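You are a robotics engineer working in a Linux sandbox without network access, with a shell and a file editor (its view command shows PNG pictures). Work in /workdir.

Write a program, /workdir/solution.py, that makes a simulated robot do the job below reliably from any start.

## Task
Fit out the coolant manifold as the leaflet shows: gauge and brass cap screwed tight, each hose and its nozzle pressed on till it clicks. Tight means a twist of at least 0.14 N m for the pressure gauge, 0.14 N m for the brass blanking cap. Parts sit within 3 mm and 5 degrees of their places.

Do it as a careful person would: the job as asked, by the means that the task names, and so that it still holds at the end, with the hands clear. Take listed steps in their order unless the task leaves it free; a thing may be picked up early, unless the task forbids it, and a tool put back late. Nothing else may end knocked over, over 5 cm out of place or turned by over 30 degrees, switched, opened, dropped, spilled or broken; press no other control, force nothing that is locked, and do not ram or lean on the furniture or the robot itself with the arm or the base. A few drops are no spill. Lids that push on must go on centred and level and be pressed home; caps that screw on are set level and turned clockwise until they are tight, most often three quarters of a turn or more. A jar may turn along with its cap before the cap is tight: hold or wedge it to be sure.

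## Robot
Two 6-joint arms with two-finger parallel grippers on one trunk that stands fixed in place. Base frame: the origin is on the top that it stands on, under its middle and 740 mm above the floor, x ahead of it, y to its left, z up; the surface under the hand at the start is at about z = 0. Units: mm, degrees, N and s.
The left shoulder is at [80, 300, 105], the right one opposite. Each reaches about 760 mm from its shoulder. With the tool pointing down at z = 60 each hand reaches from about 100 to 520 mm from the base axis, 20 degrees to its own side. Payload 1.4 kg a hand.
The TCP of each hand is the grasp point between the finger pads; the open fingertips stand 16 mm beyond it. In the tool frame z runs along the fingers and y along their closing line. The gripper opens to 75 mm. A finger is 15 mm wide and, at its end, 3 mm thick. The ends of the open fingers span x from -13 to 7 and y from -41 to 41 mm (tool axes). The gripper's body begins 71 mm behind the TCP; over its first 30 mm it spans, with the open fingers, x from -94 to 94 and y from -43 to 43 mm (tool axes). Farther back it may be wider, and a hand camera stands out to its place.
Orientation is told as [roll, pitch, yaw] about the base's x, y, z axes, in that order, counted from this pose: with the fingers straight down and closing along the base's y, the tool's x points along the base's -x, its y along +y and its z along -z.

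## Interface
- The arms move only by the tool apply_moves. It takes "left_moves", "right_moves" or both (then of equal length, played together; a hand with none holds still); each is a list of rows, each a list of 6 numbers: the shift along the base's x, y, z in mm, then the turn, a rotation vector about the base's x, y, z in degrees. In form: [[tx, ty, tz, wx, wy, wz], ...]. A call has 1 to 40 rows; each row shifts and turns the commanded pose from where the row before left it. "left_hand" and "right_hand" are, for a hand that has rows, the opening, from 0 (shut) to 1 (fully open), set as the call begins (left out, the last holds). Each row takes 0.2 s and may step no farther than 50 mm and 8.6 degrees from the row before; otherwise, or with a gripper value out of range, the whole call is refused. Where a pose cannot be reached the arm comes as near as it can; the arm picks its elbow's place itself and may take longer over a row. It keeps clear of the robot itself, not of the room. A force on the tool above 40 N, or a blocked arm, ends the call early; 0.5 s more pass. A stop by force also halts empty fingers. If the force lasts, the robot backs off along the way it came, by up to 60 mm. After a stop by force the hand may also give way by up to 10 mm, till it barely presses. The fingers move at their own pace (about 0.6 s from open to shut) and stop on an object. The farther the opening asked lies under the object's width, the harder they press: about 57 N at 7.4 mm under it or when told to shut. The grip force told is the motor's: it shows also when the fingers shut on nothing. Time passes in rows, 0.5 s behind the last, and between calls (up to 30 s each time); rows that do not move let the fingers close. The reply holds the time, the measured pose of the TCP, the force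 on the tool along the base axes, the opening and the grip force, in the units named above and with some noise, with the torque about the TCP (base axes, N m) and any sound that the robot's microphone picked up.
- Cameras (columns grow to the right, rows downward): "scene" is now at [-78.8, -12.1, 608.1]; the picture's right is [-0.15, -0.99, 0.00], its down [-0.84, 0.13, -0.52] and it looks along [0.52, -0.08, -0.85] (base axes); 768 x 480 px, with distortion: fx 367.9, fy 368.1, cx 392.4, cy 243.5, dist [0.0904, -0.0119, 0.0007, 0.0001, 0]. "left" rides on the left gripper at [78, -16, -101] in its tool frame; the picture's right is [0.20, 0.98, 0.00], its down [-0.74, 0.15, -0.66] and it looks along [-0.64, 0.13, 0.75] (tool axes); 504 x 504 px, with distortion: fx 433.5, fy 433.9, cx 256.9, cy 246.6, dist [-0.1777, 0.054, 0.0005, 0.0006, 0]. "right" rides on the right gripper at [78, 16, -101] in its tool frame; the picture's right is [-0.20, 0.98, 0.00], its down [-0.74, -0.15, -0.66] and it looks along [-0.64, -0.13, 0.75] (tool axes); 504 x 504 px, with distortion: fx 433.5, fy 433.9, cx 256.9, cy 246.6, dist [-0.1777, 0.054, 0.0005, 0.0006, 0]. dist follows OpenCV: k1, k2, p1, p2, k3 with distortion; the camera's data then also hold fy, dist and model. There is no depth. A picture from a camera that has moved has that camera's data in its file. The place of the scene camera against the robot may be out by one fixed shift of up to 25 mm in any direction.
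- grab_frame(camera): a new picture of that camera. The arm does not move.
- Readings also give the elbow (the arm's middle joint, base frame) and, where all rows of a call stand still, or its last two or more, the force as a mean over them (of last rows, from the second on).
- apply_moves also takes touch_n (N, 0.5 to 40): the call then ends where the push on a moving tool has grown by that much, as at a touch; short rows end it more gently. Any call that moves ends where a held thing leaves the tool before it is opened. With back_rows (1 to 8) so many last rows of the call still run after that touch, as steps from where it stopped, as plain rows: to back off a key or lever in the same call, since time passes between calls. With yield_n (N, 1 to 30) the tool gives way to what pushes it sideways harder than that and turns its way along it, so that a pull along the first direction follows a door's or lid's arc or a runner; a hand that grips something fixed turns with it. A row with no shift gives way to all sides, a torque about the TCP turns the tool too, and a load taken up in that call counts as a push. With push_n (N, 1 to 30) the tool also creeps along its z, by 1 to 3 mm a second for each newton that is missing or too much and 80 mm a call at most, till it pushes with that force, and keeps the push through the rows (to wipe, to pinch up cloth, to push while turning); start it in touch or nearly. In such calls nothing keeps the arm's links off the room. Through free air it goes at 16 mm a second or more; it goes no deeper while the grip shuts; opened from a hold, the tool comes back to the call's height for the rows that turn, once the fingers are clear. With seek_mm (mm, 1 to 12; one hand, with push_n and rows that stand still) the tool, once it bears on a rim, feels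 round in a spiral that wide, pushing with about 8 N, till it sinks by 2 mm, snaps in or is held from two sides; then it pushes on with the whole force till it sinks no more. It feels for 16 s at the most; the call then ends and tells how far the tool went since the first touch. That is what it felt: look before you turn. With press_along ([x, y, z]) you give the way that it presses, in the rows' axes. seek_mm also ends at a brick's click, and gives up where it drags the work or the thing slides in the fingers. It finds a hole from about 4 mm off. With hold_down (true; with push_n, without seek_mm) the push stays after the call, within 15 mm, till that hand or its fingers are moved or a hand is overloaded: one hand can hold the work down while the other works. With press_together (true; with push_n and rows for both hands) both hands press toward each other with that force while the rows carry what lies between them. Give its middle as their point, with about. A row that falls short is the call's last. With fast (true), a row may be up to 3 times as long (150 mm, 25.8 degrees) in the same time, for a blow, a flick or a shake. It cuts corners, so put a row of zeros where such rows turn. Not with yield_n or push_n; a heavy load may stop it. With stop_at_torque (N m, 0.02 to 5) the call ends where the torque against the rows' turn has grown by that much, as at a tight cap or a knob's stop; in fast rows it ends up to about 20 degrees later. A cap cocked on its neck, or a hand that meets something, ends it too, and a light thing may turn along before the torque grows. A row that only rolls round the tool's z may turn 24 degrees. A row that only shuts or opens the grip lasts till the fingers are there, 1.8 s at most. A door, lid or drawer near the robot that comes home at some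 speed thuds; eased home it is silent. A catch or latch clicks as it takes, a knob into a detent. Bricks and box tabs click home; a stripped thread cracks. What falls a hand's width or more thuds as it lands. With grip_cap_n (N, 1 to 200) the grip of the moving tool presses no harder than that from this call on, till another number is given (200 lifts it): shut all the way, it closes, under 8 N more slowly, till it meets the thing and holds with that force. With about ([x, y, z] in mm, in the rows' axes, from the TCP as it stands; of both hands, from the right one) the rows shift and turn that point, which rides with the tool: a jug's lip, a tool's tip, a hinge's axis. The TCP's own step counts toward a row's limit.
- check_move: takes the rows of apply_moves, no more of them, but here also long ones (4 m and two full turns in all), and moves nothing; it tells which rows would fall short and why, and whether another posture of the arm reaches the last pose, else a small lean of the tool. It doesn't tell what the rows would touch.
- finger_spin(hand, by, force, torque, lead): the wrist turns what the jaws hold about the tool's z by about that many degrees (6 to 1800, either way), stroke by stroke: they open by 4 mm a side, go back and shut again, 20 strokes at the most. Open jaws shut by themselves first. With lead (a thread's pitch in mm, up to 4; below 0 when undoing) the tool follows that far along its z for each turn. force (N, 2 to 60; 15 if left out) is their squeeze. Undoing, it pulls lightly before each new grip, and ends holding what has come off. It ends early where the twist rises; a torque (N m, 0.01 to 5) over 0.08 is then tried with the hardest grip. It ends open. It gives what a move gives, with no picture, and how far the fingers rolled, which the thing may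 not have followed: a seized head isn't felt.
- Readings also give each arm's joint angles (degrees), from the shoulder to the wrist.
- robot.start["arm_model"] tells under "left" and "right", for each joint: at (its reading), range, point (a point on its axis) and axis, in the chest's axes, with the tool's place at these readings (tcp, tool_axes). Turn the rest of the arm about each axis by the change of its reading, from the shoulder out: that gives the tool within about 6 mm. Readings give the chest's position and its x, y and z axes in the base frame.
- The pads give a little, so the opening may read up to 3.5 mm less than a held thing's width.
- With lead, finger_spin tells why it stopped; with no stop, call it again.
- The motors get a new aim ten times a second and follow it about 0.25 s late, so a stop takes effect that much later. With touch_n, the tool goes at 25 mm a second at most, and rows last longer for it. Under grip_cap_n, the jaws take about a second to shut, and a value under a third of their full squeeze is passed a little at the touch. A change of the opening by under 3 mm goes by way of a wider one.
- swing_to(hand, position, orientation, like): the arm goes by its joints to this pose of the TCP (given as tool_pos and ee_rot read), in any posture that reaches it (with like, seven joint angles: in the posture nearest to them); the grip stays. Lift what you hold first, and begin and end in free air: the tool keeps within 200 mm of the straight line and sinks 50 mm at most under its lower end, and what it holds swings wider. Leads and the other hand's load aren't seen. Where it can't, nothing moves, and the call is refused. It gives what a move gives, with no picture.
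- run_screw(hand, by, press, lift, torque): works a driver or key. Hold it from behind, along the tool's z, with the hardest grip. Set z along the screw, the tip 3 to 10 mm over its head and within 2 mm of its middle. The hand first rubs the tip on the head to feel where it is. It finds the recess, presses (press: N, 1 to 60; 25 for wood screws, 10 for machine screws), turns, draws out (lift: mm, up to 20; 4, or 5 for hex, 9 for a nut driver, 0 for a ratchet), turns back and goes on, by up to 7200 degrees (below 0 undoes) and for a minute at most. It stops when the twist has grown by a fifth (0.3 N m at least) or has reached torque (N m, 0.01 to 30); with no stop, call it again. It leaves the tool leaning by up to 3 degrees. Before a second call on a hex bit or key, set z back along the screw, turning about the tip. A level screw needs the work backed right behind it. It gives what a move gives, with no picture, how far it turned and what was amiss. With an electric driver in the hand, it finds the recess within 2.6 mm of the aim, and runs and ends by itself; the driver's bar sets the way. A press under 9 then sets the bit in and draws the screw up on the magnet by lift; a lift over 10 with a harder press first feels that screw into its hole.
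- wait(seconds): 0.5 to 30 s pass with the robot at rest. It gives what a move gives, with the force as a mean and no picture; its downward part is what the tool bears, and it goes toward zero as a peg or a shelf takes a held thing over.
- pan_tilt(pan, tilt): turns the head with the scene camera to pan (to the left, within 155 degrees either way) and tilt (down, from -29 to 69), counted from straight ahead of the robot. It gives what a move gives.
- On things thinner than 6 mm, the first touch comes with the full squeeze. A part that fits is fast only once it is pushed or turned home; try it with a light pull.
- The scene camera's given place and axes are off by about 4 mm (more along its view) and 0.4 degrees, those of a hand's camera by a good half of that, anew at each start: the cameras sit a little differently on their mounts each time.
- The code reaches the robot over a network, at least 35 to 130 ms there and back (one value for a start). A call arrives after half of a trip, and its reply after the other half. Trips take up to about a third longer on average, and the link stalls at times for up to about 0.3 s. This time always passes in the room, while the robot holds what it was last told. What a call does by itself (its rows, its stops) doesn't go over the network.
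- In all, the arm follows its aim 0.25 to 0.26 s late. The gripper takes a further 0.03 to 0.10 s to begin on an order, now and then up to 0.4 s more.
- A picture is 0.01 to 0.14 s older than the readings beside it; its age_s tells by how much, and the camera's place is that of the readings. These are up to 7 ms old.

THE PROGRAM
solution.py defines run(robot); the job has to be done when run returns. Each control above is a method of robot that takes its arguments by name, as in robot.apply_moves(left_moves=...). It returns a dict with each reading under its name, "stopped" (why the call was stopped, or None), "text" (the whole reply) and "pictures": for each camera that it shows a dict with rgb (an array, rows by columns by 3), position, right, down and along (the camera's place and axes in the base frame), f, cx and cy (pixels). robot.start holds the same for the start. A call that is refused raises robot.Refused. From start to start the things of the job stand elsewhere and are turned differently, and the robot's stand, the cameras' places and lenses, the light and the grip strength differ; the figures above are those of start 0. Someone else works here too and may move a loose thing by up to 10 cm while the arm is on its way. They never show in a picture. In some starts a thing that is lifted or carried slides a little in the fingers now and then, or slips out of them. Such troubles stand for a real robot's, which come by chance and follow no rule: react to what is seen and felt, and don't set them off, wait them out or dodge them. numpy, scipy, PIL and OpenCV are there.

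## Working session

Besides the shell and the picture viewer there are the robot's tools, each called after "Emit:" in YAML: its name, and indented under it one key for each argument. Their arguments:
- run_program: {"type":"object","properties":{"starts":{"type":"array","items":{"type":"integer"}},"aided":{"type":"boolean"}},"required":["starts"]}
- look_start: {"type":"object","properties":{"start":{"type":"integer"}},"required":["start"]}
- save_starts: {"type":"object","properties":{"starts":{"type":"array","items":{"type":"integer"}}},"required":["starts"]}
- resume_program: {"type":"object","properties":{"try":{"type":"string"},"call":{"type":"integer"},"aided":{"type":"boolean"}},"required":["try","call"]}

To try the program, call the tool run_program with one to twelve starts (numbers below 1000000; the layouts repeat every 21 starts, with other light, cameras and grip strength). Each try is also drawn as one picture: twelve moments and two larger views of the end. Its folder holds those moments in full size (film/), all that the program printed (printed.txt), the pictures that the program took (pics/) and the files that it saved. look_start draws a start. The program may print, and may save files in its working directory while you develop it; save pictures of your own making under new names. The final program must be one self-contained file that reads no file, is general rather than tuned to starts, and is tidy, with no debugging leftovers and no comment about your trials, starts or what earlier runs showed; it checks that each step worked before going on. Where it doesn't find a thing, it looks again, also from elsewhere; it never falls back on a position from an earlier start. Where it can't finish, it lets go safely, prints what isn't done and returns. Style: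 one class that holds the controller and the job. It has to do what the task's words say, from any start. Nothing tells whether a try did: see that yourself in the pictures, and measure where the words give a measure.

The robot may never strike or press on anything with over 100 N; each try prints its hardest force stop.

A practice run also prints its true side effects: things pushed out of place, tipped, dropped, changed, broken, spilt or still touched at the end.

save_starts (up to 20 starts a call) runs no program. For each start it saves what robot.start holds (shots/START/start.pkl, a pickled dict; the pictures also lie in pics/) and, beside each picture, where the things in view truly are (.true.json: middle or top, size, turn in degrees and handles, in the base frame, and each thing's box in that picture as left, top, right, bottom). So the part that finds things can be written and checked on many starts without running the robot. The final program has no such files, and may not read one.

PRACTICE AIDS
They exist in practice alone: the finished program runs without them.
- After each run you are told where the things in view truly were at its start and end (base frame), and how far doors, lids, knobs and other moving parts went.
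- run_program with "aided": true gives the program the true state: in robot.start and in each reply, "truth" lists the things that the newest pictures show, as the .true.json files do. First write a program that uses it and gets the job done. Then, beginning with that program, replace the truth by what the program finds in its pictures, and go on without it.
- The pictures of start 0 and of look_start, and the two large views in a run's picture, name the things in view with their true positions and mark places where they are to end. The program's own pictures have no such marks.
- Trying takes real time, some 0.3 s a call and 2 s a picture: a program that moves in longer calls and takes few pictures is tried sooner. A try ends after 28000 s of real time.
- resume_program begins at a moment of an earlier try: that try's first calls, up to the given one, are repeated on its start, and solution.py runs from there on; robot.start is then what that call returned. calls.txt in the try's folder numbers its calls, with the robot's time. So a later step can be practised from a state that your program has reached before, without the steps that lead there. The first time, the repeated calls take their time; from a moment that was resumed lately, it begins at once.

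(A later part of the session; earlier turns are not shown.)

```bash
cd /workdir; cat dev/src/d_vision.py dev/src/e_body.py
```

```text
# ---------------------------------------------------------------- pictures

FAR = 5000.


def make_view(picture, pose):
    """The picture, balanced on the green of the bench, with a soft map for each colour of the job."""
    rgb = picture["rgb"].astype(np.float32)
    some = rgb[::4, ::4].reshape(-1, 3) + 4
    red, blue = np.log(some[:, 0] / some[:, 1]), np.log(some[:, 2] / some[:, 1])
    bench = (abs(red + .275) < .225) & (abs(blue + .185) < .215) & (red + blue < -.2) & (some[:, 1] > 45)
    if bench.sum() > 300:
        cast = np.exp([-.21 - np.median(red[bench]), 0, -.16 - np.median(blue[bench])])
        rgb *= (cast * 110 / np.median(some[bench, 1])).astype(np.float32)
    soft = cv2.GaussianBlur(rgb, (0, 0), .6) + 5
    red, blue, light = np.log(soft[..., 0] / soft[..., 1]), np.log(soft[..., 2] / soft[..., 1]), np.log(soft.mean(2))
    maps = dict(bench=ramp(red, -.03, -.12) * ramp(red, -.6, -.45) * ramp(blue, .02, -.06) * ramp(blue, -.5, -.35),
                blue=ramp(blue, .12, .32) * ramp(red, -.15, -.35),
                orange=ramp(red, .28, .44) * ramp(blue, -.2, -.4), warm=ramp(red - blue, .2, .5),
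                brass=ramp(blue, -.4, -.65) * ramp(red, .52, .38) * ramp(red, -.15, -.05),
                white=ramp(light, 4.5, 4.9) * ramp(abs(blue), .45, .25) * ramp(abs(red), .2, .12),
                dark=5.5 - light, light=light - 3)
    maps.update(metal=np.maximum(maps["brass"], .42 * maps["warm"]), dial=maps["white"])
    return Bag(rgb=rgb, maps=maps, pose=pose, dist=np.array(picture["dist"], float), depth=np.full_like(light, FAR),
               lens=np.array([[picture["f"], 0, picture["cx"]], [0, picture["fy"], picture["cy"]], [0, 0, 1]]))


def to_pixels(view, points):
    """Pixels of points given in the camera's frame."""
    x, y = np.moveaxis(points[..., :2] / np.maximum(points[..., 2:], 1), -1, 0)
    k1, k2, p1, p2, k3 = view.dist
    r2 = np.minimum(x * x + y * y, 3)
    gain = 1 + r2 * (k1 + r2 * (k2 + r2 * k3))
    bent = np.stack([x * gain + 2 * p1 * x * y + p2 * (r2 + 2 * x * x),
                     y * gain + p1 * (r2 + 2 * y * y) + 2 * p2 * x * y], -1)
    return np.clip(bent * view.lens.diagonal()[:2] + view.lens[:2, 2], -5000, 5000)


def project(view, points):
    return to_pixels(view, (points - view.pose[:3, 3]) @ view.pose[:3, :3])


def at_height(view, pixels, height):
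    """Where the rays through these pixels meet a level plane."""
    flat = cv2.undistortPoints(np.array(pixels, float).reshape(-1, 1, 2), view.lens, view.dist)[:, 0]
    rays = np.c_[flat, np.ones(len(flat))] @ view.pose[:3, :3].T
    return view.pose[:3, 3] + rays * (height - view.pose[2, 3]) / np.minimum(rays[:, 2:], -1e-3)


def floor_of(view, height):
    """For every fourth pixel each way, the point of a level plane that it shows."""
    pixels = np.indices(view.depth.shape)[::-1, ::4, ::4].transpose(1, 2, 0)
    return at_height(view, pixels, height).reshape(pixels.shape[:2] + (3,))


def veil(view, balls):
    """Notes for each pixel how far the camera can see before one of these balls is in the way."""
    seen = moved(inverse(view.pose), balls)
    seen = seen[seen[:, 2] > np.maximum(seen[:, 3], length(seen[:, :2]) / 2)]
    seen = seen[np.argsort(-length(seen[:, :3]))]
    across = unit(np.cross(seen[:, :3], Y))
    rims = circle(12)[:, :2] @ np.stack([across, np.cross(unit(seen[:, :3]), across)], 1) * seen[:, None, 3:]
    view.depth[:] = FAR
    for ball, rim in zip(seen, to_pixels(view, seen[:, None, :3] + 1.04 * rims)):
        cv2.fillConvexPoly(view.depth, rim.round().astype(np.int32), float(length(ball[:3]) - ball[3] / 2))


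def sample(image, pixels, outside=0):
    grid = pixels.astype(np.float32).reshape(-1, pixels.shape[-2], 2)
    if not grid.size:
        return np.zeros(pixels.shape[:-1] + image.shape[2:], np.float32)
    values = cv2.remap(image, grid, None, cv2.INTER_LINEAR, borderMode=cv2.BORDER_CONSTANT, borderValue=outside)
    return values.reshape(pixels.shape[:-1] + image.shape[2:])


def in_sight(view, points, farthest=FAR):
    distance = length(points - view.pose[:3, 3])
    return (sample(view.depth, project(view, points)) > distance) & (distance < farthest)


# ---------------------------------------------------------------- edge models
# An edge group is (map inside, map outside or None, least contrast, rows of point + tangent + outward).

def line_edge(a, b, outward, count):
    a, b = np.array(a, float), np.array(b, float)
    points = a + (b - a) * (np.arange(count)[:, None] + .5) / count
    return np.c_[points, np.tile(unit(b - a), (count, 1)), np.tile(outward, (count, 1))]


def ring_edge(centre, radius, count):
    outward = circle(count)
    return np.c_[centre + radius * outward, np.cross(Z, outward), outward]


def prism_outline(corners, bottom, top, eye, counts):
    edges = []
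    for a, b, count in zip(corners, np.roll(corners, -1, 0), counts):
        outward = unit(np.cross(b - a, Z))
        near = (eye - a) @ outward > 0
        height = Z * (bottom if near else top)
        edges.append(line_edge(a + height, b + height, outward + (-Z if near else Z), count))
    return np.vstack(edges)


def manifold_edges(eye):
    wide, long, high = MANIFOLD
    body = np.array([[-wide, -long, 0], [wide, -long, 0], [wide, long, 0], [-wide, long, 0]])
    nuts = [prism_outline(10.16 * circle(6) + spigot * Y, high, 36.85, eye, [3] * 6) for spigot in SPIGOTS]
    bores = [ring_edge(spigot, 2.78, 12) for spigot in SPIGOTS] + [ring_edge(nipple, 3.32, 12) for nipple in NIPPLES]
    groups = [("brass", "bench", .5, prism_outline(body, 1.25, high, eye, [8, 50, 8, 50])),
              ("orange", None, .5, np.vstack(nuts)), ("dark", None, .25, np.vstack(bores))]
    if eye[0] < -60:
        label = np.array([[-wide, y, z] for y, z in ((-42.1, 8.8), (42.1, 8.8), (42.1, 21), (-42.1, 21))])
        sides = zip(label, np.roll(label, -1, 0), (-Z, Y, Z, -Y), (20, 3, 20, 3))
        groups.append(("white", "brass", .3, np.vstack([line_edge(*side) for side in sides])))
    return groups


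def behind_part(part, eye, points):
    """Which points the eye cannot see for the part; all in the part's frame."""
    rays = unit(points - eye)
    nearest = ((Z * part.height / 2 - eye) * rays).sum(1)
    reach = np.hypot(part.height / 2, part.radius)
    distance = nearest[:, None] + np.linspace(-reach, reach, 60)
    probes = eye + rays[:, None] * distance[..., None]
    inside = length(probes[..., :2]) < np.interp(probes[..., 2], part.profile[:, 1], part.profile[:, 0], 0, 0)
    return inside, distance < length(points - eye)[:, None]


def part_outline(part, eye):
    """The outline of a turned part as seen from the eye, in the part's frame."""
    profile = np.vstack([[0, 0], part.profile, [0, part.height]])
    along = np.diff(profile, axis=0)
    normals = unit(along[:, ::-1] * [1, -1])
    radial, bearing, rows = circle(40), np.arctan2(eye[1], eye[0]), []
    facing = normals[:, :1] * (radial @ eye - profile[:-1, :1]) + normals[:, 1:] * (eye[2] - profile[:-1, 1:]) > 0
    for i, (radius, height) in enumerate(part.profile):
        outward = radial[facing[i] != facing[i + 1]]
        points = radius * outward + height * Z
        tangent = np.cross(Z, outward)
        normal = unit(np.cross(tangent, points - eye))
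        mean = normals[i] + normals[i + 1]
        normal *= np.sign((normal * (mean[0] * outward + mean[1] * Z)).sum(1))[:, None]
        rows.append(np.c_[points, tangent, normal])
    for (radius, height), step, normal in zip(profile, along, normals):
        cosine = (radius - normal[1] * (eye[2] - height) / max(normal[0], 1e-6)) / max(length(eye[:2]), 1e-6)
        for angle in bearing + np.arccos(cosine) * np.array([1, -1]) if abs(cosine) < 1 else ():
            outward = np.array([np.cos(angle), np.sin(angle), 0])
            foot = radius * outward + height * Z
            rows.append(line_edge(foot, foot + step[0] * outward + step[1] * Z, normal[0] * outward + normal[1] * Z,
                                  int(length(step) / 2 + 1)))
    rows = np.vstack(rows)
    return rows[~behind_part(part, eye, rows[:, :3] + .3 * rows[:, 6:])[0].any(1)]


def part_edges(part, eye):
    if part is GAUGE:
        return [("light", None, .4, ring_edge(Z * part.height, DIAL_RADIUS, 60))]
    return [(part.colour, None, .45, part_outline(part, eye))]


def find_edges(view, pixels, normals, inside, outside, reach):
    """Along each normal: the offset of the strongest step out of the inside colour, and its contrast."""
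    offsets = np.arange(-reach - 3, reach + 3.01, .5)
    lines = pixels[:, None] + normals[:, None] * offsets[:, None]

    def before_and_after(name):
        means = ndimage.uniform_filter1d(sample(view.maps[name], lines), 5, axis=1)
        return means[:, 2:-10], means[:, 10:-2]

    contrast = np.subtract(*before_and_after(inside))
    if outside:
        contrast = np.minimum(contrast, before_and_after(outside)[1])
    best = np.argmax(contrast * (1 - .3 * (offsets[6:-6] / reach) ** 2), 1)
    offset, steps = offsets[6 + best], np.arange(-2.5, 2.51, .5)
    for _ in range(2):
        colours = sample(view.rgb, pixels[:, None] + normals[:, None] * (offset[:, None] + steps)[..., None])
        colours -= colours[:, -2:].mean(1, keepdims=True)
        step = colours[:, :2].mean(1, keepdims=True)
        share = np.clip((colours * step).sum(2) / ((step * step).sum(2) + 1e-3), 0, 1)
        slope = np.diff(share, axis=1).clip(max=0) ** 2 + 1e-9
        offset = offset + np.clip(slope @ (steps[1:] - .25) / slope.sum(1), -1, 1)
    return offset, contrast[np.arange(len(best)), best]


def match_edges(view, groups, in_camera, reach):
    """Model points with the pixel and normal of the edge found for each, and how many were in sight."""
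    matches, shown = [np.zeros((0, 7))], 0
    for inside, outside, least, rows in groups:
        pixels, ahead, out = (to_pixels(view, carry(in_camera, rows[:, :3] + .1 * way))
                              for way in (0, rows[:, 3:6], rows[:, 6:]))
        normals = unit(ahead - pixels)[:, ::-1] * [1, -1]
        normals *= np.where(((out - pixels) * normals).sum(1) < 0, -1, 1)[:, None]
        depth = sample(view.depth, pixels[:, None] + 4 * circle(4)[:, :2]).min(1, initial=FAR)
        clear = depth > length(carry(in_camera, rows[:, :3]))
        if clear.any():
            offset, contrast = find_edges(view, pixels[clear], normals[clear], inside, outside, reach)
            found = pixels[clear] + normals[clear] * offset[:, None]
            matches.append(np.c_[rows[clear, :3], found, normals[clear]][contrast > least])
            shown += clear.sum()
    return np.vstack(matches), shown


def fit_edges(view, edges, in_camera, pose, weight, reaches, start=None, bleed=0.):
    """Moves a pose, held to its first value by weight, till the model's edges lie on the picture's.

    in_camera(pose) places the model in the camera's frame; edges(eye) gives its edge groups.
    All edges together may seem to lie bleed pixels farther out or in than they do.
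    """
    prior, pose = pose, pose if start is None else start
    nudges = .01 * np.eye(7, 6, -1)
    for reach in reaches:
        placed = in_camera(pose)
        matches, shown = match_edges(view, edges(inverse(placed)[:3, 3]), placed, reach)
        for _ in range(3):
            pixels = to_pixels(view, carry(in_camera(nudged(pose, nudges)), matches[:, :3]))
            miss = ((pixels - matches[:, 3:5]) * matches[:, 5:]).sum(-1)
            slopes = (miss[1:] - miss[0]) / .01
            trust = 1 / (1 + (miss[0] * 4 / reach) ** 2) / max(reach / 2, 1) ** 2
            weighted = (slopes - (slopes @ trust)[:, None] * bleed ** 2 / (1 + bleed ** 2 * trust.sum())) * trust
            pull = weighted @ miss[0] + weight @ step_between(prior, pose)
            pose = nudged(pose, -np.linalg.solve(weighted @ slopes.T + weight, pull))
    good = int((abs(miss[0]) < 1).sum())
    return Bag(pose=pose, weight=weighted @ slopes.T, good=good, share=good / max(shown, 1), matches=matches)


def loosened(weight, spread):
    """The weight of a measurement that has this much more scatter."""
    return weight @ np.linalg.inv(np.eye(6) + np.diag(np.square(spread)) @ weight)


def aim_at_manifold(view, span):
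    """The camera's pose, turned by up to span pixels so that the manifold's colours fall into place."""
    along = np.arange(-115, 116, 10.)
    clues = [([[x, y, z] for y in along for x, z in ((-14, 30), (14, 30), (-19, 5))], "brass", 1),
             ([[x, spigot[1] + y, 37] for spigot in SPIGOTS for x in (-5, 0, 5) for y in (-5, 0, 5)], "orange", 2),
             ([[x, y, z] for y in along for x, z in ((27, 30), (-27, 0))], "brass", -1),
             ([[x, y, 30] for x in (-10, 0, 10) for y in (-130, 130)], "brass", -2)]
    steps = np.linspace(-span, span, 41)
    shifts = np.stack(np.meshgrid(steps, steps), -1).reshape(-1, 1, 2)
    tried = []
    for roll in np.linspace(-1, 1, 5) * span / 16:
        pose = view.pose @ frame(turn(roll * Z))
        scores = sum(gain * sample(view.maps[name], to_pixels(view, carry(inverse(pose), points)) + shifts).sum(1)
                     for points, name, gain in clues)
        right, down = np.degrees(shifts[scores.argmax(), 0] / view.lens[0, 0])
        tried.append((scores.max(), pose @ frame(turn([down, -right, 0]))))
    return max(tried, key=lambda entry: entry[0])[1]


def find_manifold(view):
    """The manifold's pose in a scene picture: three orange spigots in a row on a brass bar; or None."""
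    labels, count = ndimage.label(view.maps["orange"] > .5)
    if count < 3:
        return None
    spots = at_height(view, np.array(ndimage.center_of_mass(labels > 0, labels, range(1, count + 1)))[:, ::-1], 38)
    best, best_share = None, .45
    for i, j in np.argwhere(abs(length(spots[:, None] - spots) - 84) < 10):
        middle, along = (spots[i] + spots[j]) / 2 * [1, 1, 0], unit(spots[i] - spots[j])
        pose = frame(np.c_[np.cross(along, Z), along, Z], middle)
        if length(spots - middle - 38 * Z).min() < 8 and carry(inverse(pose), [view.pose[:3, 3]])[0, 0] < 0:
            top = carry(pose, [[x, y, 30] for x in (-14, 14) for y in range(-115, 116, 10)])
            share = sample(view.maps["brass"], project(view, top)).mean()
            if share > best_share:
                best, best_share = pose, share
    return best



# ---------------------------------------------------------------- solid shapes, as balls (x, y, z, radius)

FINGER = [(14, -6, 3), (8, -12, 4), (0, -19, 5), (-9, -28, 6), (-19, -37, 8), (-30, -46, 12), (-42, -62, 18), (-54, -86, 22)]
PINCH = np.array([-1.5, 0, 9])
TRUNK = np.array([[0, 0, 0, 48], [0, 0, 40, 40]] + [[10 - z / 4, 0, z, 25] for z in range(70, 640, 35)])


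def ball_chain(start, end, radius, count):
    centres = start[..., None, :] + (end - start)[..., None, :] * np.linspace(0, 1, count)[:, None]
    return np.concatenate([centres, np.full(centres.shape[:-1] + (1,), radius)], -1)


def moved(pose, balls):
    centres = carry(pose, balls[..., :3])
    return np.concatenate([centres, np.broadcast_to(balls[..., 3:], centres.shape[:-1] + (1,))], -1)


def hand_balls(arm, opening):
    """The fingers at this opening, the gripper's body and the camera, in the tool's frame."""
    fingers = [(x, side * (opening + thick) / 2, z, thick / 2) for z, rear, thick in FINGER for side in (-1, 1)
               for x in np.linspace(rear + 1, 6.5 - thick / 2, 2 + int(-rear / max(thick, 8)))]
    plate = [(x, y, -75, 13) for x in np.linspace(-85, -5, 6) for y in (-26, -9, 9, 26)]
    motor = [(-44, 0, z, 31) for z in (-105, -135, -165)]
    lens = arm.mount[:3, 3] - 12 * arm.mount[:3, 2]
    bracket = ball_chain(np.array([-10., 0, -118]), lens * [1, 1, 0] - 122 * Z, 13, 5)
    return np.vstack([fingers, plate, motor, bracket, np.r_[lens, 22]])


def part_balls(part):
    heights = np.linspace(6, part.height - 6, int(part.height / 10) + 1)
    rings = [(*(max(part.radius - 8.5, 0) * way + z * Z), 8) for z in heights for way in circle(6 if part.radius > 9 else 1)]
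    return np.array(rings)


def link_balls(arm, joints):
    """Foot, upper arm, forearm, wrist and the motor that stands out from it, in the frame of the arm's root."""
    shoulder, elbow, wrist, swivel = np.moveaxis(forward(arm, joints)[1], -2, 0)
    across = turn(joints[..., :1] * Z) @ Y
    outward = np.cross(unit(swivel - wrist), across)
    return np.concatenate([ball_chain(0 * shoulder - 50 * Z, 0 * shoulder + 30 * Z, 48, 3),
                           ball_chain(shoulder, elbow, 42, 7), ball_chain(elbow, wrist, 42, 6),
                           ball_chain(wrist - 25 * across, wrist + 25 * across, 40, 2),
                           ball_chain(swivel, swivel + 80 * outward, 39, 3)], -2)


def ball_gap(some, others):
    apart = ((some[..., :3] ** 2).sum(-1)[..., None] + (others[..., :3] ** 2).sum(-1)[..., None, :]
             - 2 * some[..., :3] @ np.swapaxes(others[..., :3], -1, -2))
    return (np.sqrt(abs(apart)) - some[..., 3:] - others[..., None, :, 3]).min((-1, -2))


def prism_gap(across, balls, height):
    """Gaps of balls to a prism that stands on z = 0, given their centres' level distance from it."""
    along = abs(balls[..., 2] - height / 2) - height / 2
    outside = np.hypot(np.maximum(across, 0), np.maximum(along, 0))
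    return (outside + np.minimum(np.maximum(across, along), 0) - balls[..., 3]).min(-1)


def block_gap(balls, middle, half, height):
    over = abs(balls[..., :2] - middle) - half
    return prism_gap(np.minimum(over.max(-1), 0) + length(np.maximum(over, 0)), balls, height)


def own_gap(hand, links):
    """How far the hand is from where the robot will not bring it, by its arm's foot plate and upper arm."""
    upper = links[..., 3:10, :] * [1, 1, 1, 0] + np.outer([51, 36, 27, 18, 9, 0, 0], [0, 0, 0, 1])
    return np.minimum(ball_gap(hand, upper.astype(hand.dtype)), block_gap(hand + [0, 0, 64, 0], 0, (17, 85), 46) - 23)


def part_gap(balls, thing):
    """A thing that is only guessed at gets a wider berth, and a hose the height of the longest."""
    local = moved(inverse(thing.pose).astype(balls.dtype), balls)
    part = LONG_HOSE if thing.part.colour == "blue" and thing.stands and not thing.sure else thing.part
    return prism_gap(length(local[..., :2]) - part.radius, local, part.height) - 8 * (not thing.sure)


# ---------------------------------------------------------------- the map of the bench

CELL = 4.
MAP_CORNER = np.array([-700., -800])
MAP_CELLS = np.stack(np.meshgrid(np.arange(300), np.arange(400)), -1) * CELL + MAP_CORNER
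LOW, BULKY, TALL = 10., 95., 280.


def distance_map(region):
    """Signed distance in mm from a region of the map."""
    outside, inside = (cv2.distanceTransform(side.astype(np.uint8), cv2.DIST_L2, 5) for side in (~region, region))
    return (np.clip(outside - inside, -200, 200) * CELL - np.where(region, -CELL, CELL) / 2).astype(np.float32)


def bulk_maps(covered, unseen):
    """Distance maps by height: whatever covers the bench is taken to be the taller, the wider it is."""
    inside = distance_map(distance_map(distance_map(covered) < 6) < -6)

    def wider_than(radius, spread):
        return distance_map(inside < -radius) < radius * spread

    bulky, tall = (wider_than(radius, 1.4) & wider_than(32, 1.1) for radius in (41, 85))
    return {BULKY: distance_map(bulky | unseen), TALL: distance_map(tall)}


def on_map(distances, points):
    return sample(distances, (points[..., :2] - MAP_CORNER) / CELL)
```

```bash
cd /workdir; cat dev/src/f_find.py; cat dev/src/j_job.py
```

```text
# ---------------------------------------------------------------- finding parts

FAMILIES = {"dial": [GAUGE], "orange": [NEEDLE, SHOWER, WIDE], "metal": [CAP], "blue": [LONG_HOSE, MEDIUM_HOSE, SHORT_HOSE]}
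HIDDEN = -.125
STANDING, LEANING = np.array([5, 5, 1.5, .7, .7, .7]), np.array([5, 5, 3, 15, 15, 15])


def manifold_mask(view, blocks):
    """The pixels that these blocks of the manifold take up, with a margin for their blurred edge."""
    mask = np.zeros(view.depth.shape, np.uint8)
    for middle, half, height in blocks:
        corners = np.array([(*(middle + np.multiply(half, (x, y))), z) for x in (-1, 1) for y in (-1, 1) for z in (0, height)])
        if carry(inverse(view.pose), corners)[:, 2].min() > 10:
            cv2.fillConvexPoly(mask, cv2.convexHull(project(view, corners).round().astype(np.int32)), 1)
    return cv2.dilate(mask, np.ones((3, 3))) > 0


def evidence_for(view, family):
    """From 1 where the family's colour shows to -1 where it does not; near 0 where that tells nothing."""
    colour = np.minimum(2.5 * cv2.GaussianBlur(view.maps[family], (0, 0), .6) - 1, 1)
    behind = manifold_mask(view, MANIFOLD_BLOCKS)
    alike = {"blue": False, "orange": manifold_mask(view, SPIGOT_BLOCKS)}.get(family, behind)
    return np.where((view.depth < FAR) | alike | behind & (colour < 0), HIDDEN, colour).astype(np.float32)


def middle_of(thing):
    return carry(thing.pose, [Z * thing.part.height / 2])[0]


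def apart(thing, other):
    """Level distance of two things of one colour; endless if their colours differ."""
    return length((middle_of(thing) - middle_of(other))[:2]) if thing.part.colour == other.part.colour else np.inf


def rests(part):
    """The ways in which a part may rest: its rotation and the height of its middle."""
    half = part.height / 2
    ways = [(np.eye(3), half + .4 * LOW)]
    ways += [(turn(yaw * Z) @ turn(90 * Y), part.radius - 1) for yaw in range(0, 360, 15 if half > 20 else 30)]
    if part is CAP:
        ways += [(turn(30 * way), 13.5) for way in circle(6)]
    if part is SHOWER:
        ways += [(turn(180 * X), half)]
    return ways


def silhouette(view, part, pose, scale):
    """The part's coloured face as a small mask, and the pixel of that mask's corner."""
    profile = np.array([[DIAL_RADIUS, part.height]] * 2) if part is GAUGE else part.profile
    rings = project(view, carry(pose, profile[:, None, :1] * circle(16) + profile[:, None, 1:] * Z)) * scale
    corner = np.floor(rings.min((0, 1))).astype(int) - 4
    width, height = np.minimum(np.ceil(rings.max((0, 1))).astype(int) + 5 - corner, 400)
    mask = np.zeros((3 * height, 3 * width), np.uint8)
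    for band in np.concatenate([rings[:-1], rings[1:]], 1):
        cv2.fillConvexPoly(mask, cv2.convexHull(np.round(3 * (band - corner) + 1).astype(np.int32)), 255)
    return cv2.resize(mask, (width, height), interpolation=cv2.INTER_AREA).astype(np.float32) / 255, corner


def patch(image, corner, shape):
    return cv2.warpAffine(image, np.c_[np.eye(2), -corner], shape[::-1], flags=cv2.INTER_NEAREST)


def rim_of(mask):
    return cv2.dilate(mask, np.ones((5, 5))) - cv2.dilate(mask, np.ones((2, 2)))


def slide_template(view, evidence, seed, part, rest, scale):
    """Puts a resting part where, covering the seed pixel, it explains the most of the evidence."""
    rotation, height = rest
    pixel, stands = seed / scale, abs(rotation[2, 2]) > .99
    for _ in range(2):
        pose = frame(rotation, at_height(view, pixel, height)[0] - rotation @ Z * part.height / 2)
        mask, corner = silhouette(view, part, pose, scale)
        size = np.array(mask.shape[::-1])
        sums = cv2.matchTemplate(patch(evidence, seed - size + 1, tuple(2 * size[::-1] - 1)), mask, cv2.TM_CCORR)
        sums[mask[::-1, ::-1] < .3] = -1e6
        _, gain, _, best = cv2.minMaxLoc(sums)
        shift = seed - size + 1 + best - corner
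        pixel = pixel + shift / scale
    pose = frame(rotation, at_height(view, pixel, height)[0] - rotation @ Z * part.height / 2)
    return Bag(part=part, pose=pose, stands=stands, gain=gain * (1 if stands else .9), share=0, looks=[])


def grade(view, evidence, thing, scale):
    """Notes how much evidence a placed part explains, how well it is filled and how free its rim is."""
    mask, corner = silhouette(view, thing.part, thing.pose, scale)
    seen = patch(evidence, corner, mask.shape)
    shown = (seen != 0) & (seen != HIDDEN)
    thing.gain, thing.shown = (seen * mask).sum(), (mask * shown).sum() / max(mask.sum(), 1)
    fill, spill = ((seen * area * shown).sum() / max((area * shown).sum(), 1) for area in (mask, rim_of(mask)))
    thing.match = (fill - spill) / 2
    return cv2.dilate(mask, np.ones((3, 3))) > .1, corner


def fit_part(view, part, pose, spread, reaches=(8, 5, 3, 2, 2)):
    """Fits a part's outline; it turns about its middle."""
    middle, camera = frame(position=Z * part.height / 2), inverse(view.pose)
    fit = fit_edges(view, lambda eye: part_edges(part, eye), lambda tried: camera @ tried @ inverse(middle),
                    pose @ middle, np.diag(np.array(spread, float) ** -2), reaches, bleed=.3)
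    fit.pose = fit.pose @ inverse(middle)
    return fit


def fit_resting(view, thing, reaches=(8, 5, 3, 2, 2)):
    """Fits a loose part. One that stands is put on the bench or on a board, by its size and the ground round it."""
    part, pose = thing.part, thing.pose
    if thing.stands:
        thing.pose = fit_part(view, part, pose, (20, 20, 10, .5, .5, .5), reaches).pose
        middle, eye = middle_of(thing), view.pose[:3, 3]
        foot = middle - Z * part.height / 2
        ground = project(view, foot + (part.radius + 6) * circle(24)[circle(24) @ (eye - foot) > 0])
        level = LOW * (foot[2] + 14 * (.45 - sample(view.maps["bench"], ground, .45).mean()) > LOW / 2)
        pose = shifted(thing.pose, (middle - eye) * (level - foot[2]) / min(middle[2] - eye[2], -40))
        reaches = (4, 3, 2, 2)
    fit = fit_part(view, part, pose, STANDING if thing.stands else LEANING, reaches)
    thing.pose, thing.share = fit.pose, fit.share


def find_parts(view, family, wanted, allowed, close):
    """Parts of one colour, the plainest first. In close pictures their outlines are fitted as well."""
    scale = .5 if close else 1
    evidence = cv2.resize(evidence_for(view, family), None, fx=scale, fy=scale, interpolation=cv2.INTER_AREA)
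    blur = 5 * scale * view.lens[0, 0] * max(-view.pose[2, 2], .5) / view.pose[2, 3] * (2 if family == "dial" else 1)
    rows, columns = np.indices(evidence.shape)
    open_pixels = allowed[(rows / scale / 4).astype(int), (columns / scale / 4).astype(int)]
    found, untried = [], np.ones_like(open_pixels)
    for _ in range(10):
        left = np.maximum(evidence, 0) * open_pixels
        peaks = (cv2.GaussianBlur(left, (0, 0), blur) - cv2.GaussianBlur(left, (0, 0), 3 * blur)) * untried * (left > 0)
        _, peak, _, seed = cv2.minMaxLoc(peaks)
        if peak < .08:
            break
        tried = sorted((slide_template(view, evidence, np.array(seed), part, rest, scale)
                        for part in wanted for rest in rests(part)), key=lambda thing: -thing.gain)[:5]
        for thing in tried:
            if close:
                fit_resting(view, thing)
            grade(view, evidence, thing, scale)
        best = max(tried, key=lambda thing: thing.gain * (1 + thing.share) * (1 if thing.stands else .85 if close else .7))
        untried &= np.hypot(columns - seed[0], rows - seed[1]) > 3 * blur
        if best.match > .55:
            mask, corner = grade(view, evidence, best, scale)
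            evidence[patch(mask.astype(np.uint8), -corner, evidence.shape) > 0] = HIDDEN
            best.score = best.share + best.match
            best.sure = (best.score > (1.3 if best.part is CAP else 1.52) and best.shown > .7
                         and in_sight(view, carry(best.pose, np.outer([0, best.part.height + 5], Z)), 350).all())
            found.append(best)
    return found


# ---------------------------------------------------------------- the job

PARKED = np.array([0., -30, -5, 45, 0, 0])
DRAWN_IN = np.array([0., -25, 5, 84, 0, 0])
STILL, DOWN = np.zeros((40, 6)), [0, 0, -1]
TURNS = np.arange(0., 360, 10)
BARRED = 100.
SHUT = 1.5  # fingers no wider apart than this hold nothing
LEANS = np.vstack([0 * Z, *(angle * circle(angle // 2 + 2) for angle in range(8, 41, 8))])
SLIPS = np.array([[x, 0, z, 0, tilt, 0.] for x, z, tilt in
                  ((0, 0, 0), (0, 6, 0), (0, -5, 0), (5, 3, 0), (-5, 0, 0), (0, 0, 10), (0, 0, -10))])
TIGHT = .42  # N m: the 0.14 that is asked for, with room for the friction in the reading


class Setback(Exception):
    """A step did not work out; the part is looked for and tried again."""


def tool_rotation(heading, tilt, spin=0.):
    """Fingers tilted from straight down towards a heading, the camera on the low side unless spun."""
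    heading, tilt, spin = (np.asarray(angle, float)[..., None] for angle in (heading, tilt, spin))
    return turn(heading * Z) @ turn(-tilt * Y) @ turn(spin * Z) @ TOOL_DOWN


def opening_for(part):
    return 2 * part.radius + 18


def seated(part):
    return Bag(part=part, pose=frame(position=part.seat), stands=True, sure=True)


def standing(part, place):
    return Bag(part=part, pose=frame(position=place), stands=True, sure=True, looks=[], score=1.5, match=.75)


def best_first(options, cost):
    """The options that are not barred, the cheapest first."""
    return options[np.argsort(cost)[:(cost < BARRED).sum()]]


def lifted(tool):
    return shifted(tool @ frame(position=-25 * Z), 15 * Z)


def raised(tool):
    return shifted(tool, 35 * Z)


def standoff(part, grip):
    """How far back from a grip the fingertips are well clear of the part."""
    return 32 + np.clip(part.height - grip[..., 2, 3], 0, 35) * abs(grip[..., 2, 2])


def way_in(part, pose, grip, away):
    """The tool's poses on its way to a grip on a part, and then away with the part."""
    tool, back = pose @ grip, standoff(part, grip)[..., None] * Z
    return np.stack([tool @ frame(position=-share * back) for share in (1, .6, .25, 0)] + [away(tool)], -3)


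class Job:
    def __init__(self, robot):
        self.robot, self.reading = robot, robot.start
        self.random = np.random.default_rng(0)
        self.arms = [make_arm(robot.start, side) for side in ("left", "right")]
        self.main = None
        self.scene_stand = None
        self.covered = np.zeros(MAP_CELLS.shape[:2], bool)
        self.strewn, self.unseen = self.covered.copy(), ~self.covered
        self.clutter = {}
        self.loose, self.fitted = [], []
        self.head = np.array(robot.start["head pan, tilt"], float)
        self.troubles = Setback, robot.Refused, ValueError, IndexError, cv2.error

    # ------------------------------------------------------------ readings

    def joints(self, arm):
        return backward(arm, inverse(arm.root) @ read_pose(self.reading, arm.side))

    def tool(self, arm):
        return true_tool(arm, self.joints(arm), arm.calibration)

    def opening(self, arm):
        return self.reading[arm.side + "_opening"]

    def force(self, arm):
        return arm.stand[:3, :3] @ self.reading[arm.side + "_contact_force"]

    def is_fitted(self, part):
        return any(thing.part is part for thing in self.fitted)

    def other(self, arm):
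        return self.arms[arm is self.arms[0]]

    # ------------------------------------------------------------ room

    def hand(self, arm):
        """The hand and what it holds, in the tool's frame."""
        balls = hand_balls(arm, self.opening(arm))
        return np.vstack([balls, moved(arm.held.pose, part_balls(arm.held.part))]) if arm.held else balls

    def links(self, arm):
        return moved(placed_root(arm), link_balls(arm, self.joints(arm)))

    def body(self, arm):
        return np.vstack([self.links(arm), moved(self.tool(arm), self.hand(arm))])

    def trunk(self, arm):
        return moved(placed_root(arm) @ inverse(arm.root), TRUNK)

    def gaps(self, arm, joints, hand):
        """For each posture: the gaps to low clutter, to the bench, and to each other thing."""
        links = link_balls(arm, joints).astype(np.float32)
        own = own_gap(moved(forward(arm, joints)[0], hand).astype(np.float32), links)
        hand = moved(true_tool(arm, joints, arm.calibration), hand).astype(np.float32)
        both = np.concatenate([hand, moved(placed_root(arm), links[..., 5:, :]).astype(np.float32)], -2)
        others = np.vstack([self.trunk(arm), self.links(self.other(arm))]).astype(np.float32)
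        gaps = [prism_gap(on_map(self.clutter[LOW], hand), hand, LOW), (both[..., 2] - both[..., 3]).min(-1)]
        gaps += [prism_gap(on_map(self.clutter[height], both), both, height) for height in (BULKY, TALL)]
        gaps += [np.min([block_gap(hand, *block) for block in MANIFOLD_BLOCKS], 0)]
        gaps += [part_gap(both, thing) for thing in self.loose + self.fitted]
        return np.stack(gaps + [2 * own + 4, ball_gap(both[..., ::2, :], others) - 5], -1)

    # ------------------------------------------------------------ moving

    def act(self, arm, rows, opening=None, **options):
        """Plays rows, in calls of at most 40, till they end or one is stopped."""
        if opening is not None:
            options[arm.side + "_hand"] = float(np.clip(opening / 75, 0, 1))
        for first in range(0, len(rows), 40):
            options[arm.side + "_moves"] = np.round(rows[first:first + 40], 3).tolist()
            self.reading = self.robot.apply_moves(**options)
            if self.reading["stopped"]:
                break
        return self.reading["stopped"]

    def rows_along(self, arm, path, pace=35., count=None):
        """Even rows from where the arm is through a path of joint angles."""
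        path = np.vstack([self.joints(arm), path])
        fine = np.linspace(path[:-1], path[1:], 12, axis=1).reshape(-1, 6)
        poses = forward(arm, fine)[0]
        steps = step_between(poses[:-1], poses[1:])
        done = np.r_[0, np.cumsum(np.maximum(length(steps[:, :3]), 5 * length(steps[:, 3:])))]
        marks = np.linspace(0, done[-1], (count or int(done[-1] / pace) + 1) + 1)
        poses = forward(arm, np.stack([np.interp(marks, done, column) for column in fine.T], -1))[0]
        return step_between(poses[:-1], poses[1:])

    def is_allowed(self, arm, path):
        rows = self.rows_along(arm, path, count=40)
        return "short" not in self.robot.check_move(**{arm.side + "_moves": rows.tolist()})["text"]

    def route(self, arm, goal, onward):
        """The shortest of some raised joint paths that keeps well clear of everything; or None."""
        start, hand = self.joints(arm), self.hand(arm)
        ends = self.gaps(arm, np.array([start, goal]), hand)[:, 1:].min(0)
        for spread in (.6, 1.3):
            lift = self.random.normal([0, -18, -12, 0, 0, 0], [7, 12, 14, 14, 6, 6], (40, 2, 6)) * spread
            lift[::2, 1] = lift[::2, 0]
            lift[0] = 0
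            vias = start + (goal - start) * np.sort(self.random.uniform(0, 1, (40, 2, 1)), 1) + lift
            corners = np.concatenate([np.tile(start, (40, 1, 1)), vias, np.tile(goal, (40, 1, 1))], 1)
            corners = corners[(joint_room(arm, vias) > 3).all(1) & (link_ends(arm, vias)[..., 3].real > 60).all(1)]
            paths = np.linspace(corners[:, :-1], corners[:, 1:], 12, axis=2).reshape(len(corners), -1, 6)
            gaps = self.gaps(arm, paths, hand)[..., 1:]
            steps = abs(np.diff(paths, axis=1)).max(-1)
            crowding = (ramp(gaps, 50, 0) ** 3).sum(-1)[:, 1:]
            cost = (steps * (1 + 20 * crowding)).sum(1) + 1e4 * (gaps < np.minimum(ends - 2, 15)).any((1, 2))
            for best in np.argsort(cost)[:3]:
                if cost[best] < 1e4 and self.is_allowed(arm, np.vstack([corners[best, 1:], onward])):
                    return corners[best, 1:]
        return None

    def travel(self, arm, goals):
        """Goes to the first of these postures that can be reached, and tells which that was.

        A goal may list further postures, which the arm must then be able to go on to.
        """
        for index, goal in enumerate(goals[:12]):
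            goal = np.atleast_2d(goal)
            path = self.route(arm, goal[0], goal[1:])
            if path is not None:
                if self.act(arm, np.vstack([self.rows_along(arm, path), np.zeros((2, 6))])):
                    raise Setback("the move was stopped: " + self.reading["stopped"])
                return index
        raise Setback("no free way")

    def glide(self, arm, pose, pace=20., still=0, **options):
        """Moves the tool straight to a pose."""
        start = self.tool(arm)
        path = joints_for(arm, nudged(start, step_between(start, pose) * np.linspace(.2, 1, 5)[:, None]))
        if joint_room(arm, path).min() < -20:
            raise Setback("out of reach")
        return self.act(arm, np.vstack([self.rows_along(arm, path, pace), np.zeros((still, 6))]), **options)

    def settle(self, arm, pose, within=.7):
        """The soft arm stops short of its aim, so the rest is asked for again."""
        for _ in range(5):
            if length(step_between(self.tool(arm), pose) * [1, 1, 1, .5, .5, .5]) < within:
                break
            self.glide(arm, pose)
        if length(step_between(self.tool(arm), pose)) > 5:
            raise Setback("the hand does not get to its place")

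    def park(self, arm, heading=0):
        posture = PARKED + heading * np.eye(6)[0]
        if abs(self.joints(arm) - posture).max() > 10:
            self.travel(arm, [posture])

    # ------------------------------------------------------------ looking

    def veil_known(self, view, things, but=None):
        """Marks what the robot and these parts hide."""
        balls = [moved(thing.pose, part_balls(thing.part)) for thing in things if thing.sure and thing is not but]
        veil(view, np.vstack([view.robot, *balls]) + [0, 0, 0, 1])

    def turn_head(self, angles):
        if abs(angles - self.reading["head pan, tilt"]).max() > 2:
            self.reading = self.robot.pan_tilt(pan=float(angles[0]), tilt=float(angles[1]))

    def scene_view(self):
        picture = self.robot.grab_frame(camera="scene")["pictures"]["scene"]
        told = read_camera(picture)
        view = make_view(picture, told)
        first = self.scene_stand is None
        if first:
            manifold = find_manifold(view)
            if manifold is None:
                return None
            self.scene_stand = inverse(manifold)
        view.pose = self.scene_stand @ told
        if first:
            weight = np.diag(np.array([20, 20, 15, .3, .3, 2]) ** -2.)
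            view.pose = fit_edges(view, manifold_edges, inverse, view.pose, weight, (5, 3, 2, 2)).pose
            self.scene_stand = view.pose @ inverse(told)
            manifold = inverse(self.scene_stand)
            manifold = frame(turn(turn_of(manifold[:3, :3]) * Z), manifold[:3, 3] * [1, 1, 0])
            for arm in self.arms:
                arm.stand = inverse(manifold) @ arm.root
            self.main = min(self.arms, key=lambda arm: length(arm.stand[:2, 3]))
        view.robot = np.vstack([*map(self.body, self.arms), self.trunk(self.main)]) + [0, 0, 0, 12]
        return view

    def map_bench(self, view, close=False):
        """Notes what covers the bench. Close views only mend the map of low things such as boards."""
        self.veil_known(view, self.fitted)
        view.depth[manifold_mask(view, MANIFOLD_BLOCKS)] = 0
        cells = np.concatenate([MAP_CELLS, 0 * MAP_CELLS[..., :1]], -1)
        pixels = project(view, cells)
        depth = sample(view.depth, pixels, -FAR)
        shown, covered = depth > .99 * FAR, sample(view.maps["bench"], pixels) < .3
        if close:
            shown &= length(cells - view.pose[:3, 3] - 190 * view.pose[:3, 2]) < 170
        else:
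            self.covered = np.where(shown, covered, self.covered) & (abs(MAP_CELLS) > [45, 145]).any(-1)
            self.unseen &= depth < 0
            self.clutter = bulk_maps(self.covered, self.unseen)
        own = cv2.dilate(view.maps["blue"] + view.maps["warm"], np.ones((5, 5)))
        self.strewn = np.where(shown, covered & (sample(own, pixels) < .3), self.strewn)
        self.clutter[LOW] = distance_map(cv2.medianBlur(self.strewn.astype(np.uint8), 3) > 0)

    def parts_in(self, view, close):
        """The loose parts that a picture shows clear of the manifold and the clutter."""
        self.veil_known(view, self.fitted)
        floor = floor_of(view, 15)
        room = np.min([on_map(self.clutter[height], floor) for height in (BULKY, TALL)], 0)
        allowed = (room > -8) & (length(floor - view.pose[:3, 3]) < (420 if close else 1100))
        found = []
        for family, parts in FAMILIES.items():
            parts = [part for part in parts if not self.is_fitted(part)]
            found += find_parts(view, family, parts, allowed, close) if parts else []
        return found

    def hand_view(self, arm):
        """A picture from the hand, placed by the manifold where enough of that shows."""
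        picture = self.robot.grab_frame(camera=arm.side)["pictures"][arm.side]
        joints = backward(arm, inverse(arm.root) @ read_camera(picture) @ inverse(arm.mount))
        pose, slopes = camera_slopes(arm, joints, arm.calibration)
        view = make_view(picture, pose)
        own = self.hand(arm)
        view.robot = moved(pose @ inverse(true_mount(arm, arm.calibration)), own)
        self.veil_known(view, self.fitted + self.loose)
        doubt = slopes @ arm.doubt @ slopes.T + np.diag(PICTURE_SPREAD ** 2)
        span = min(100, 8 * np.sqrt(doubt[:3, :3].trace() / 4 + doubt[3:, 3:].trace() * 4))
        reaches, start = ((12, 8, 5, 3, 2, 2), aim_at_manifold(view, span)) if span > 20 else ((6, 4, 3, 2, 2), None)
        fit = fit_edges(view, manifold_edges, inverse, pose, np.linalg.inv(doubt), reaches, start)
        view.placed = fit.good > (60 if arm.sights else 130) and fit.share > (.45 if arm.sights else .6)
        if view.placed:
            arm.sights.append((joints, fit.pose, loosened(2 * fit.weight, PICTURE_SPREAD)))
            calibrate(arm, 3)
            view.pose = fit.pose
        view.tool = view.pose @ inverse(true_mount(arm, arm.calibration))
        view.robot = np.vstack([moved(view.tool, own), self.links(self.other(arm))[:10]])
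        view.drift = view.tool @ inverse(self.tool(arm))
        return view

    def viewpoints(self, arm, target, nearest, farthest, room=30):
        """Clear postures that show a point beside the fingers, with their lines of sight."""
        *angles, distance = self.random.uniform([-180, -30, -45, nearest], [180, 50, 45, farthest], (3000, 4)).T
        rotation = tool_rotation(*angles)
        sight = rotation @ unit(arm.mount[:3, 2] + .35 * Z) * distance[:, None]
        joints = joints_for(arm, frame(rotation, target - sight - rotation @ arm.mount[:3, 3]))
        usable = np.flatnonzero((joint_room(arm, joints) > 5) & (sight[:, 2] < -.4 * distance))[:500]
        usable = usable[self.gaps(arm, joints[usable], self.hand(arm))[:, 1:].min(-1) > room]
        return joints[usable], sight[usable]

    def learn_arm(self, arm):
        """Calibrates an arm by looking at the manifold: first as a whole, then from the most telling places."""
        for attempt in range(12):
            if len(arm.sights) >= 6:
                return
            self.park(self.other(arm))
            target = np.array([0, self.random.uniform(-40, 40) * bool(arm.sights), 30])
            joints, sight = self.viewpoints(arm, target, *((190, 260, 30) if arm.sights else (320, 380, 50)))
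            if not len(joints):
                continue
            cost = angle_between(sight, np.array([.65, 0, -.75])) + self.random.uniform(0, 5 * attempt + 1, len(sight))
            if arm.sights:
                slopes = camera_slopes(arm, joints, arm.calibration)[1] / PICTURE_SPREAD[:, None]
                gain = np.linalg.slogdet(np.eye(6) + slopes @ arm.doubt @ slopes.transpose(0, 2, 1))[1]
                cost = np.maximum(cost - 20 - 10 * len(arm.sights), 0) / 3 - gain
            with suppress(Setback):
                self.travel(arm, joints[np.argsort(cost)])
                self.hand_view(arm)
        if len(arm.sights) < 3:
            raise Setback(f"the {arm.side} hand's camera does not find the manifold")

    def begin(self):
        """Lifts the arms out of the way, finds the manifold and calibrates the arm that is nearer to it."""
        for arm in self.arms:
            drawn_in = DRAWN_IN + self.joints(arm) * [1, 0, 0, 0, 0, 0]
            self.act(arm, self.rows_along(arm, [drawn_in, PARKED]), opening=50)
        for self.head in [self.head, *np.array([[pan, 55.] for pan in (-30, 30, 0, -60, 60)])]:
            self.turn_head(self.head)
            view = self.scene_view()
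            if view:
                self.map_bench(view)
                self.learn_arm(self.main)
                return True
        raise Setback("the manifold is not in sight")
```

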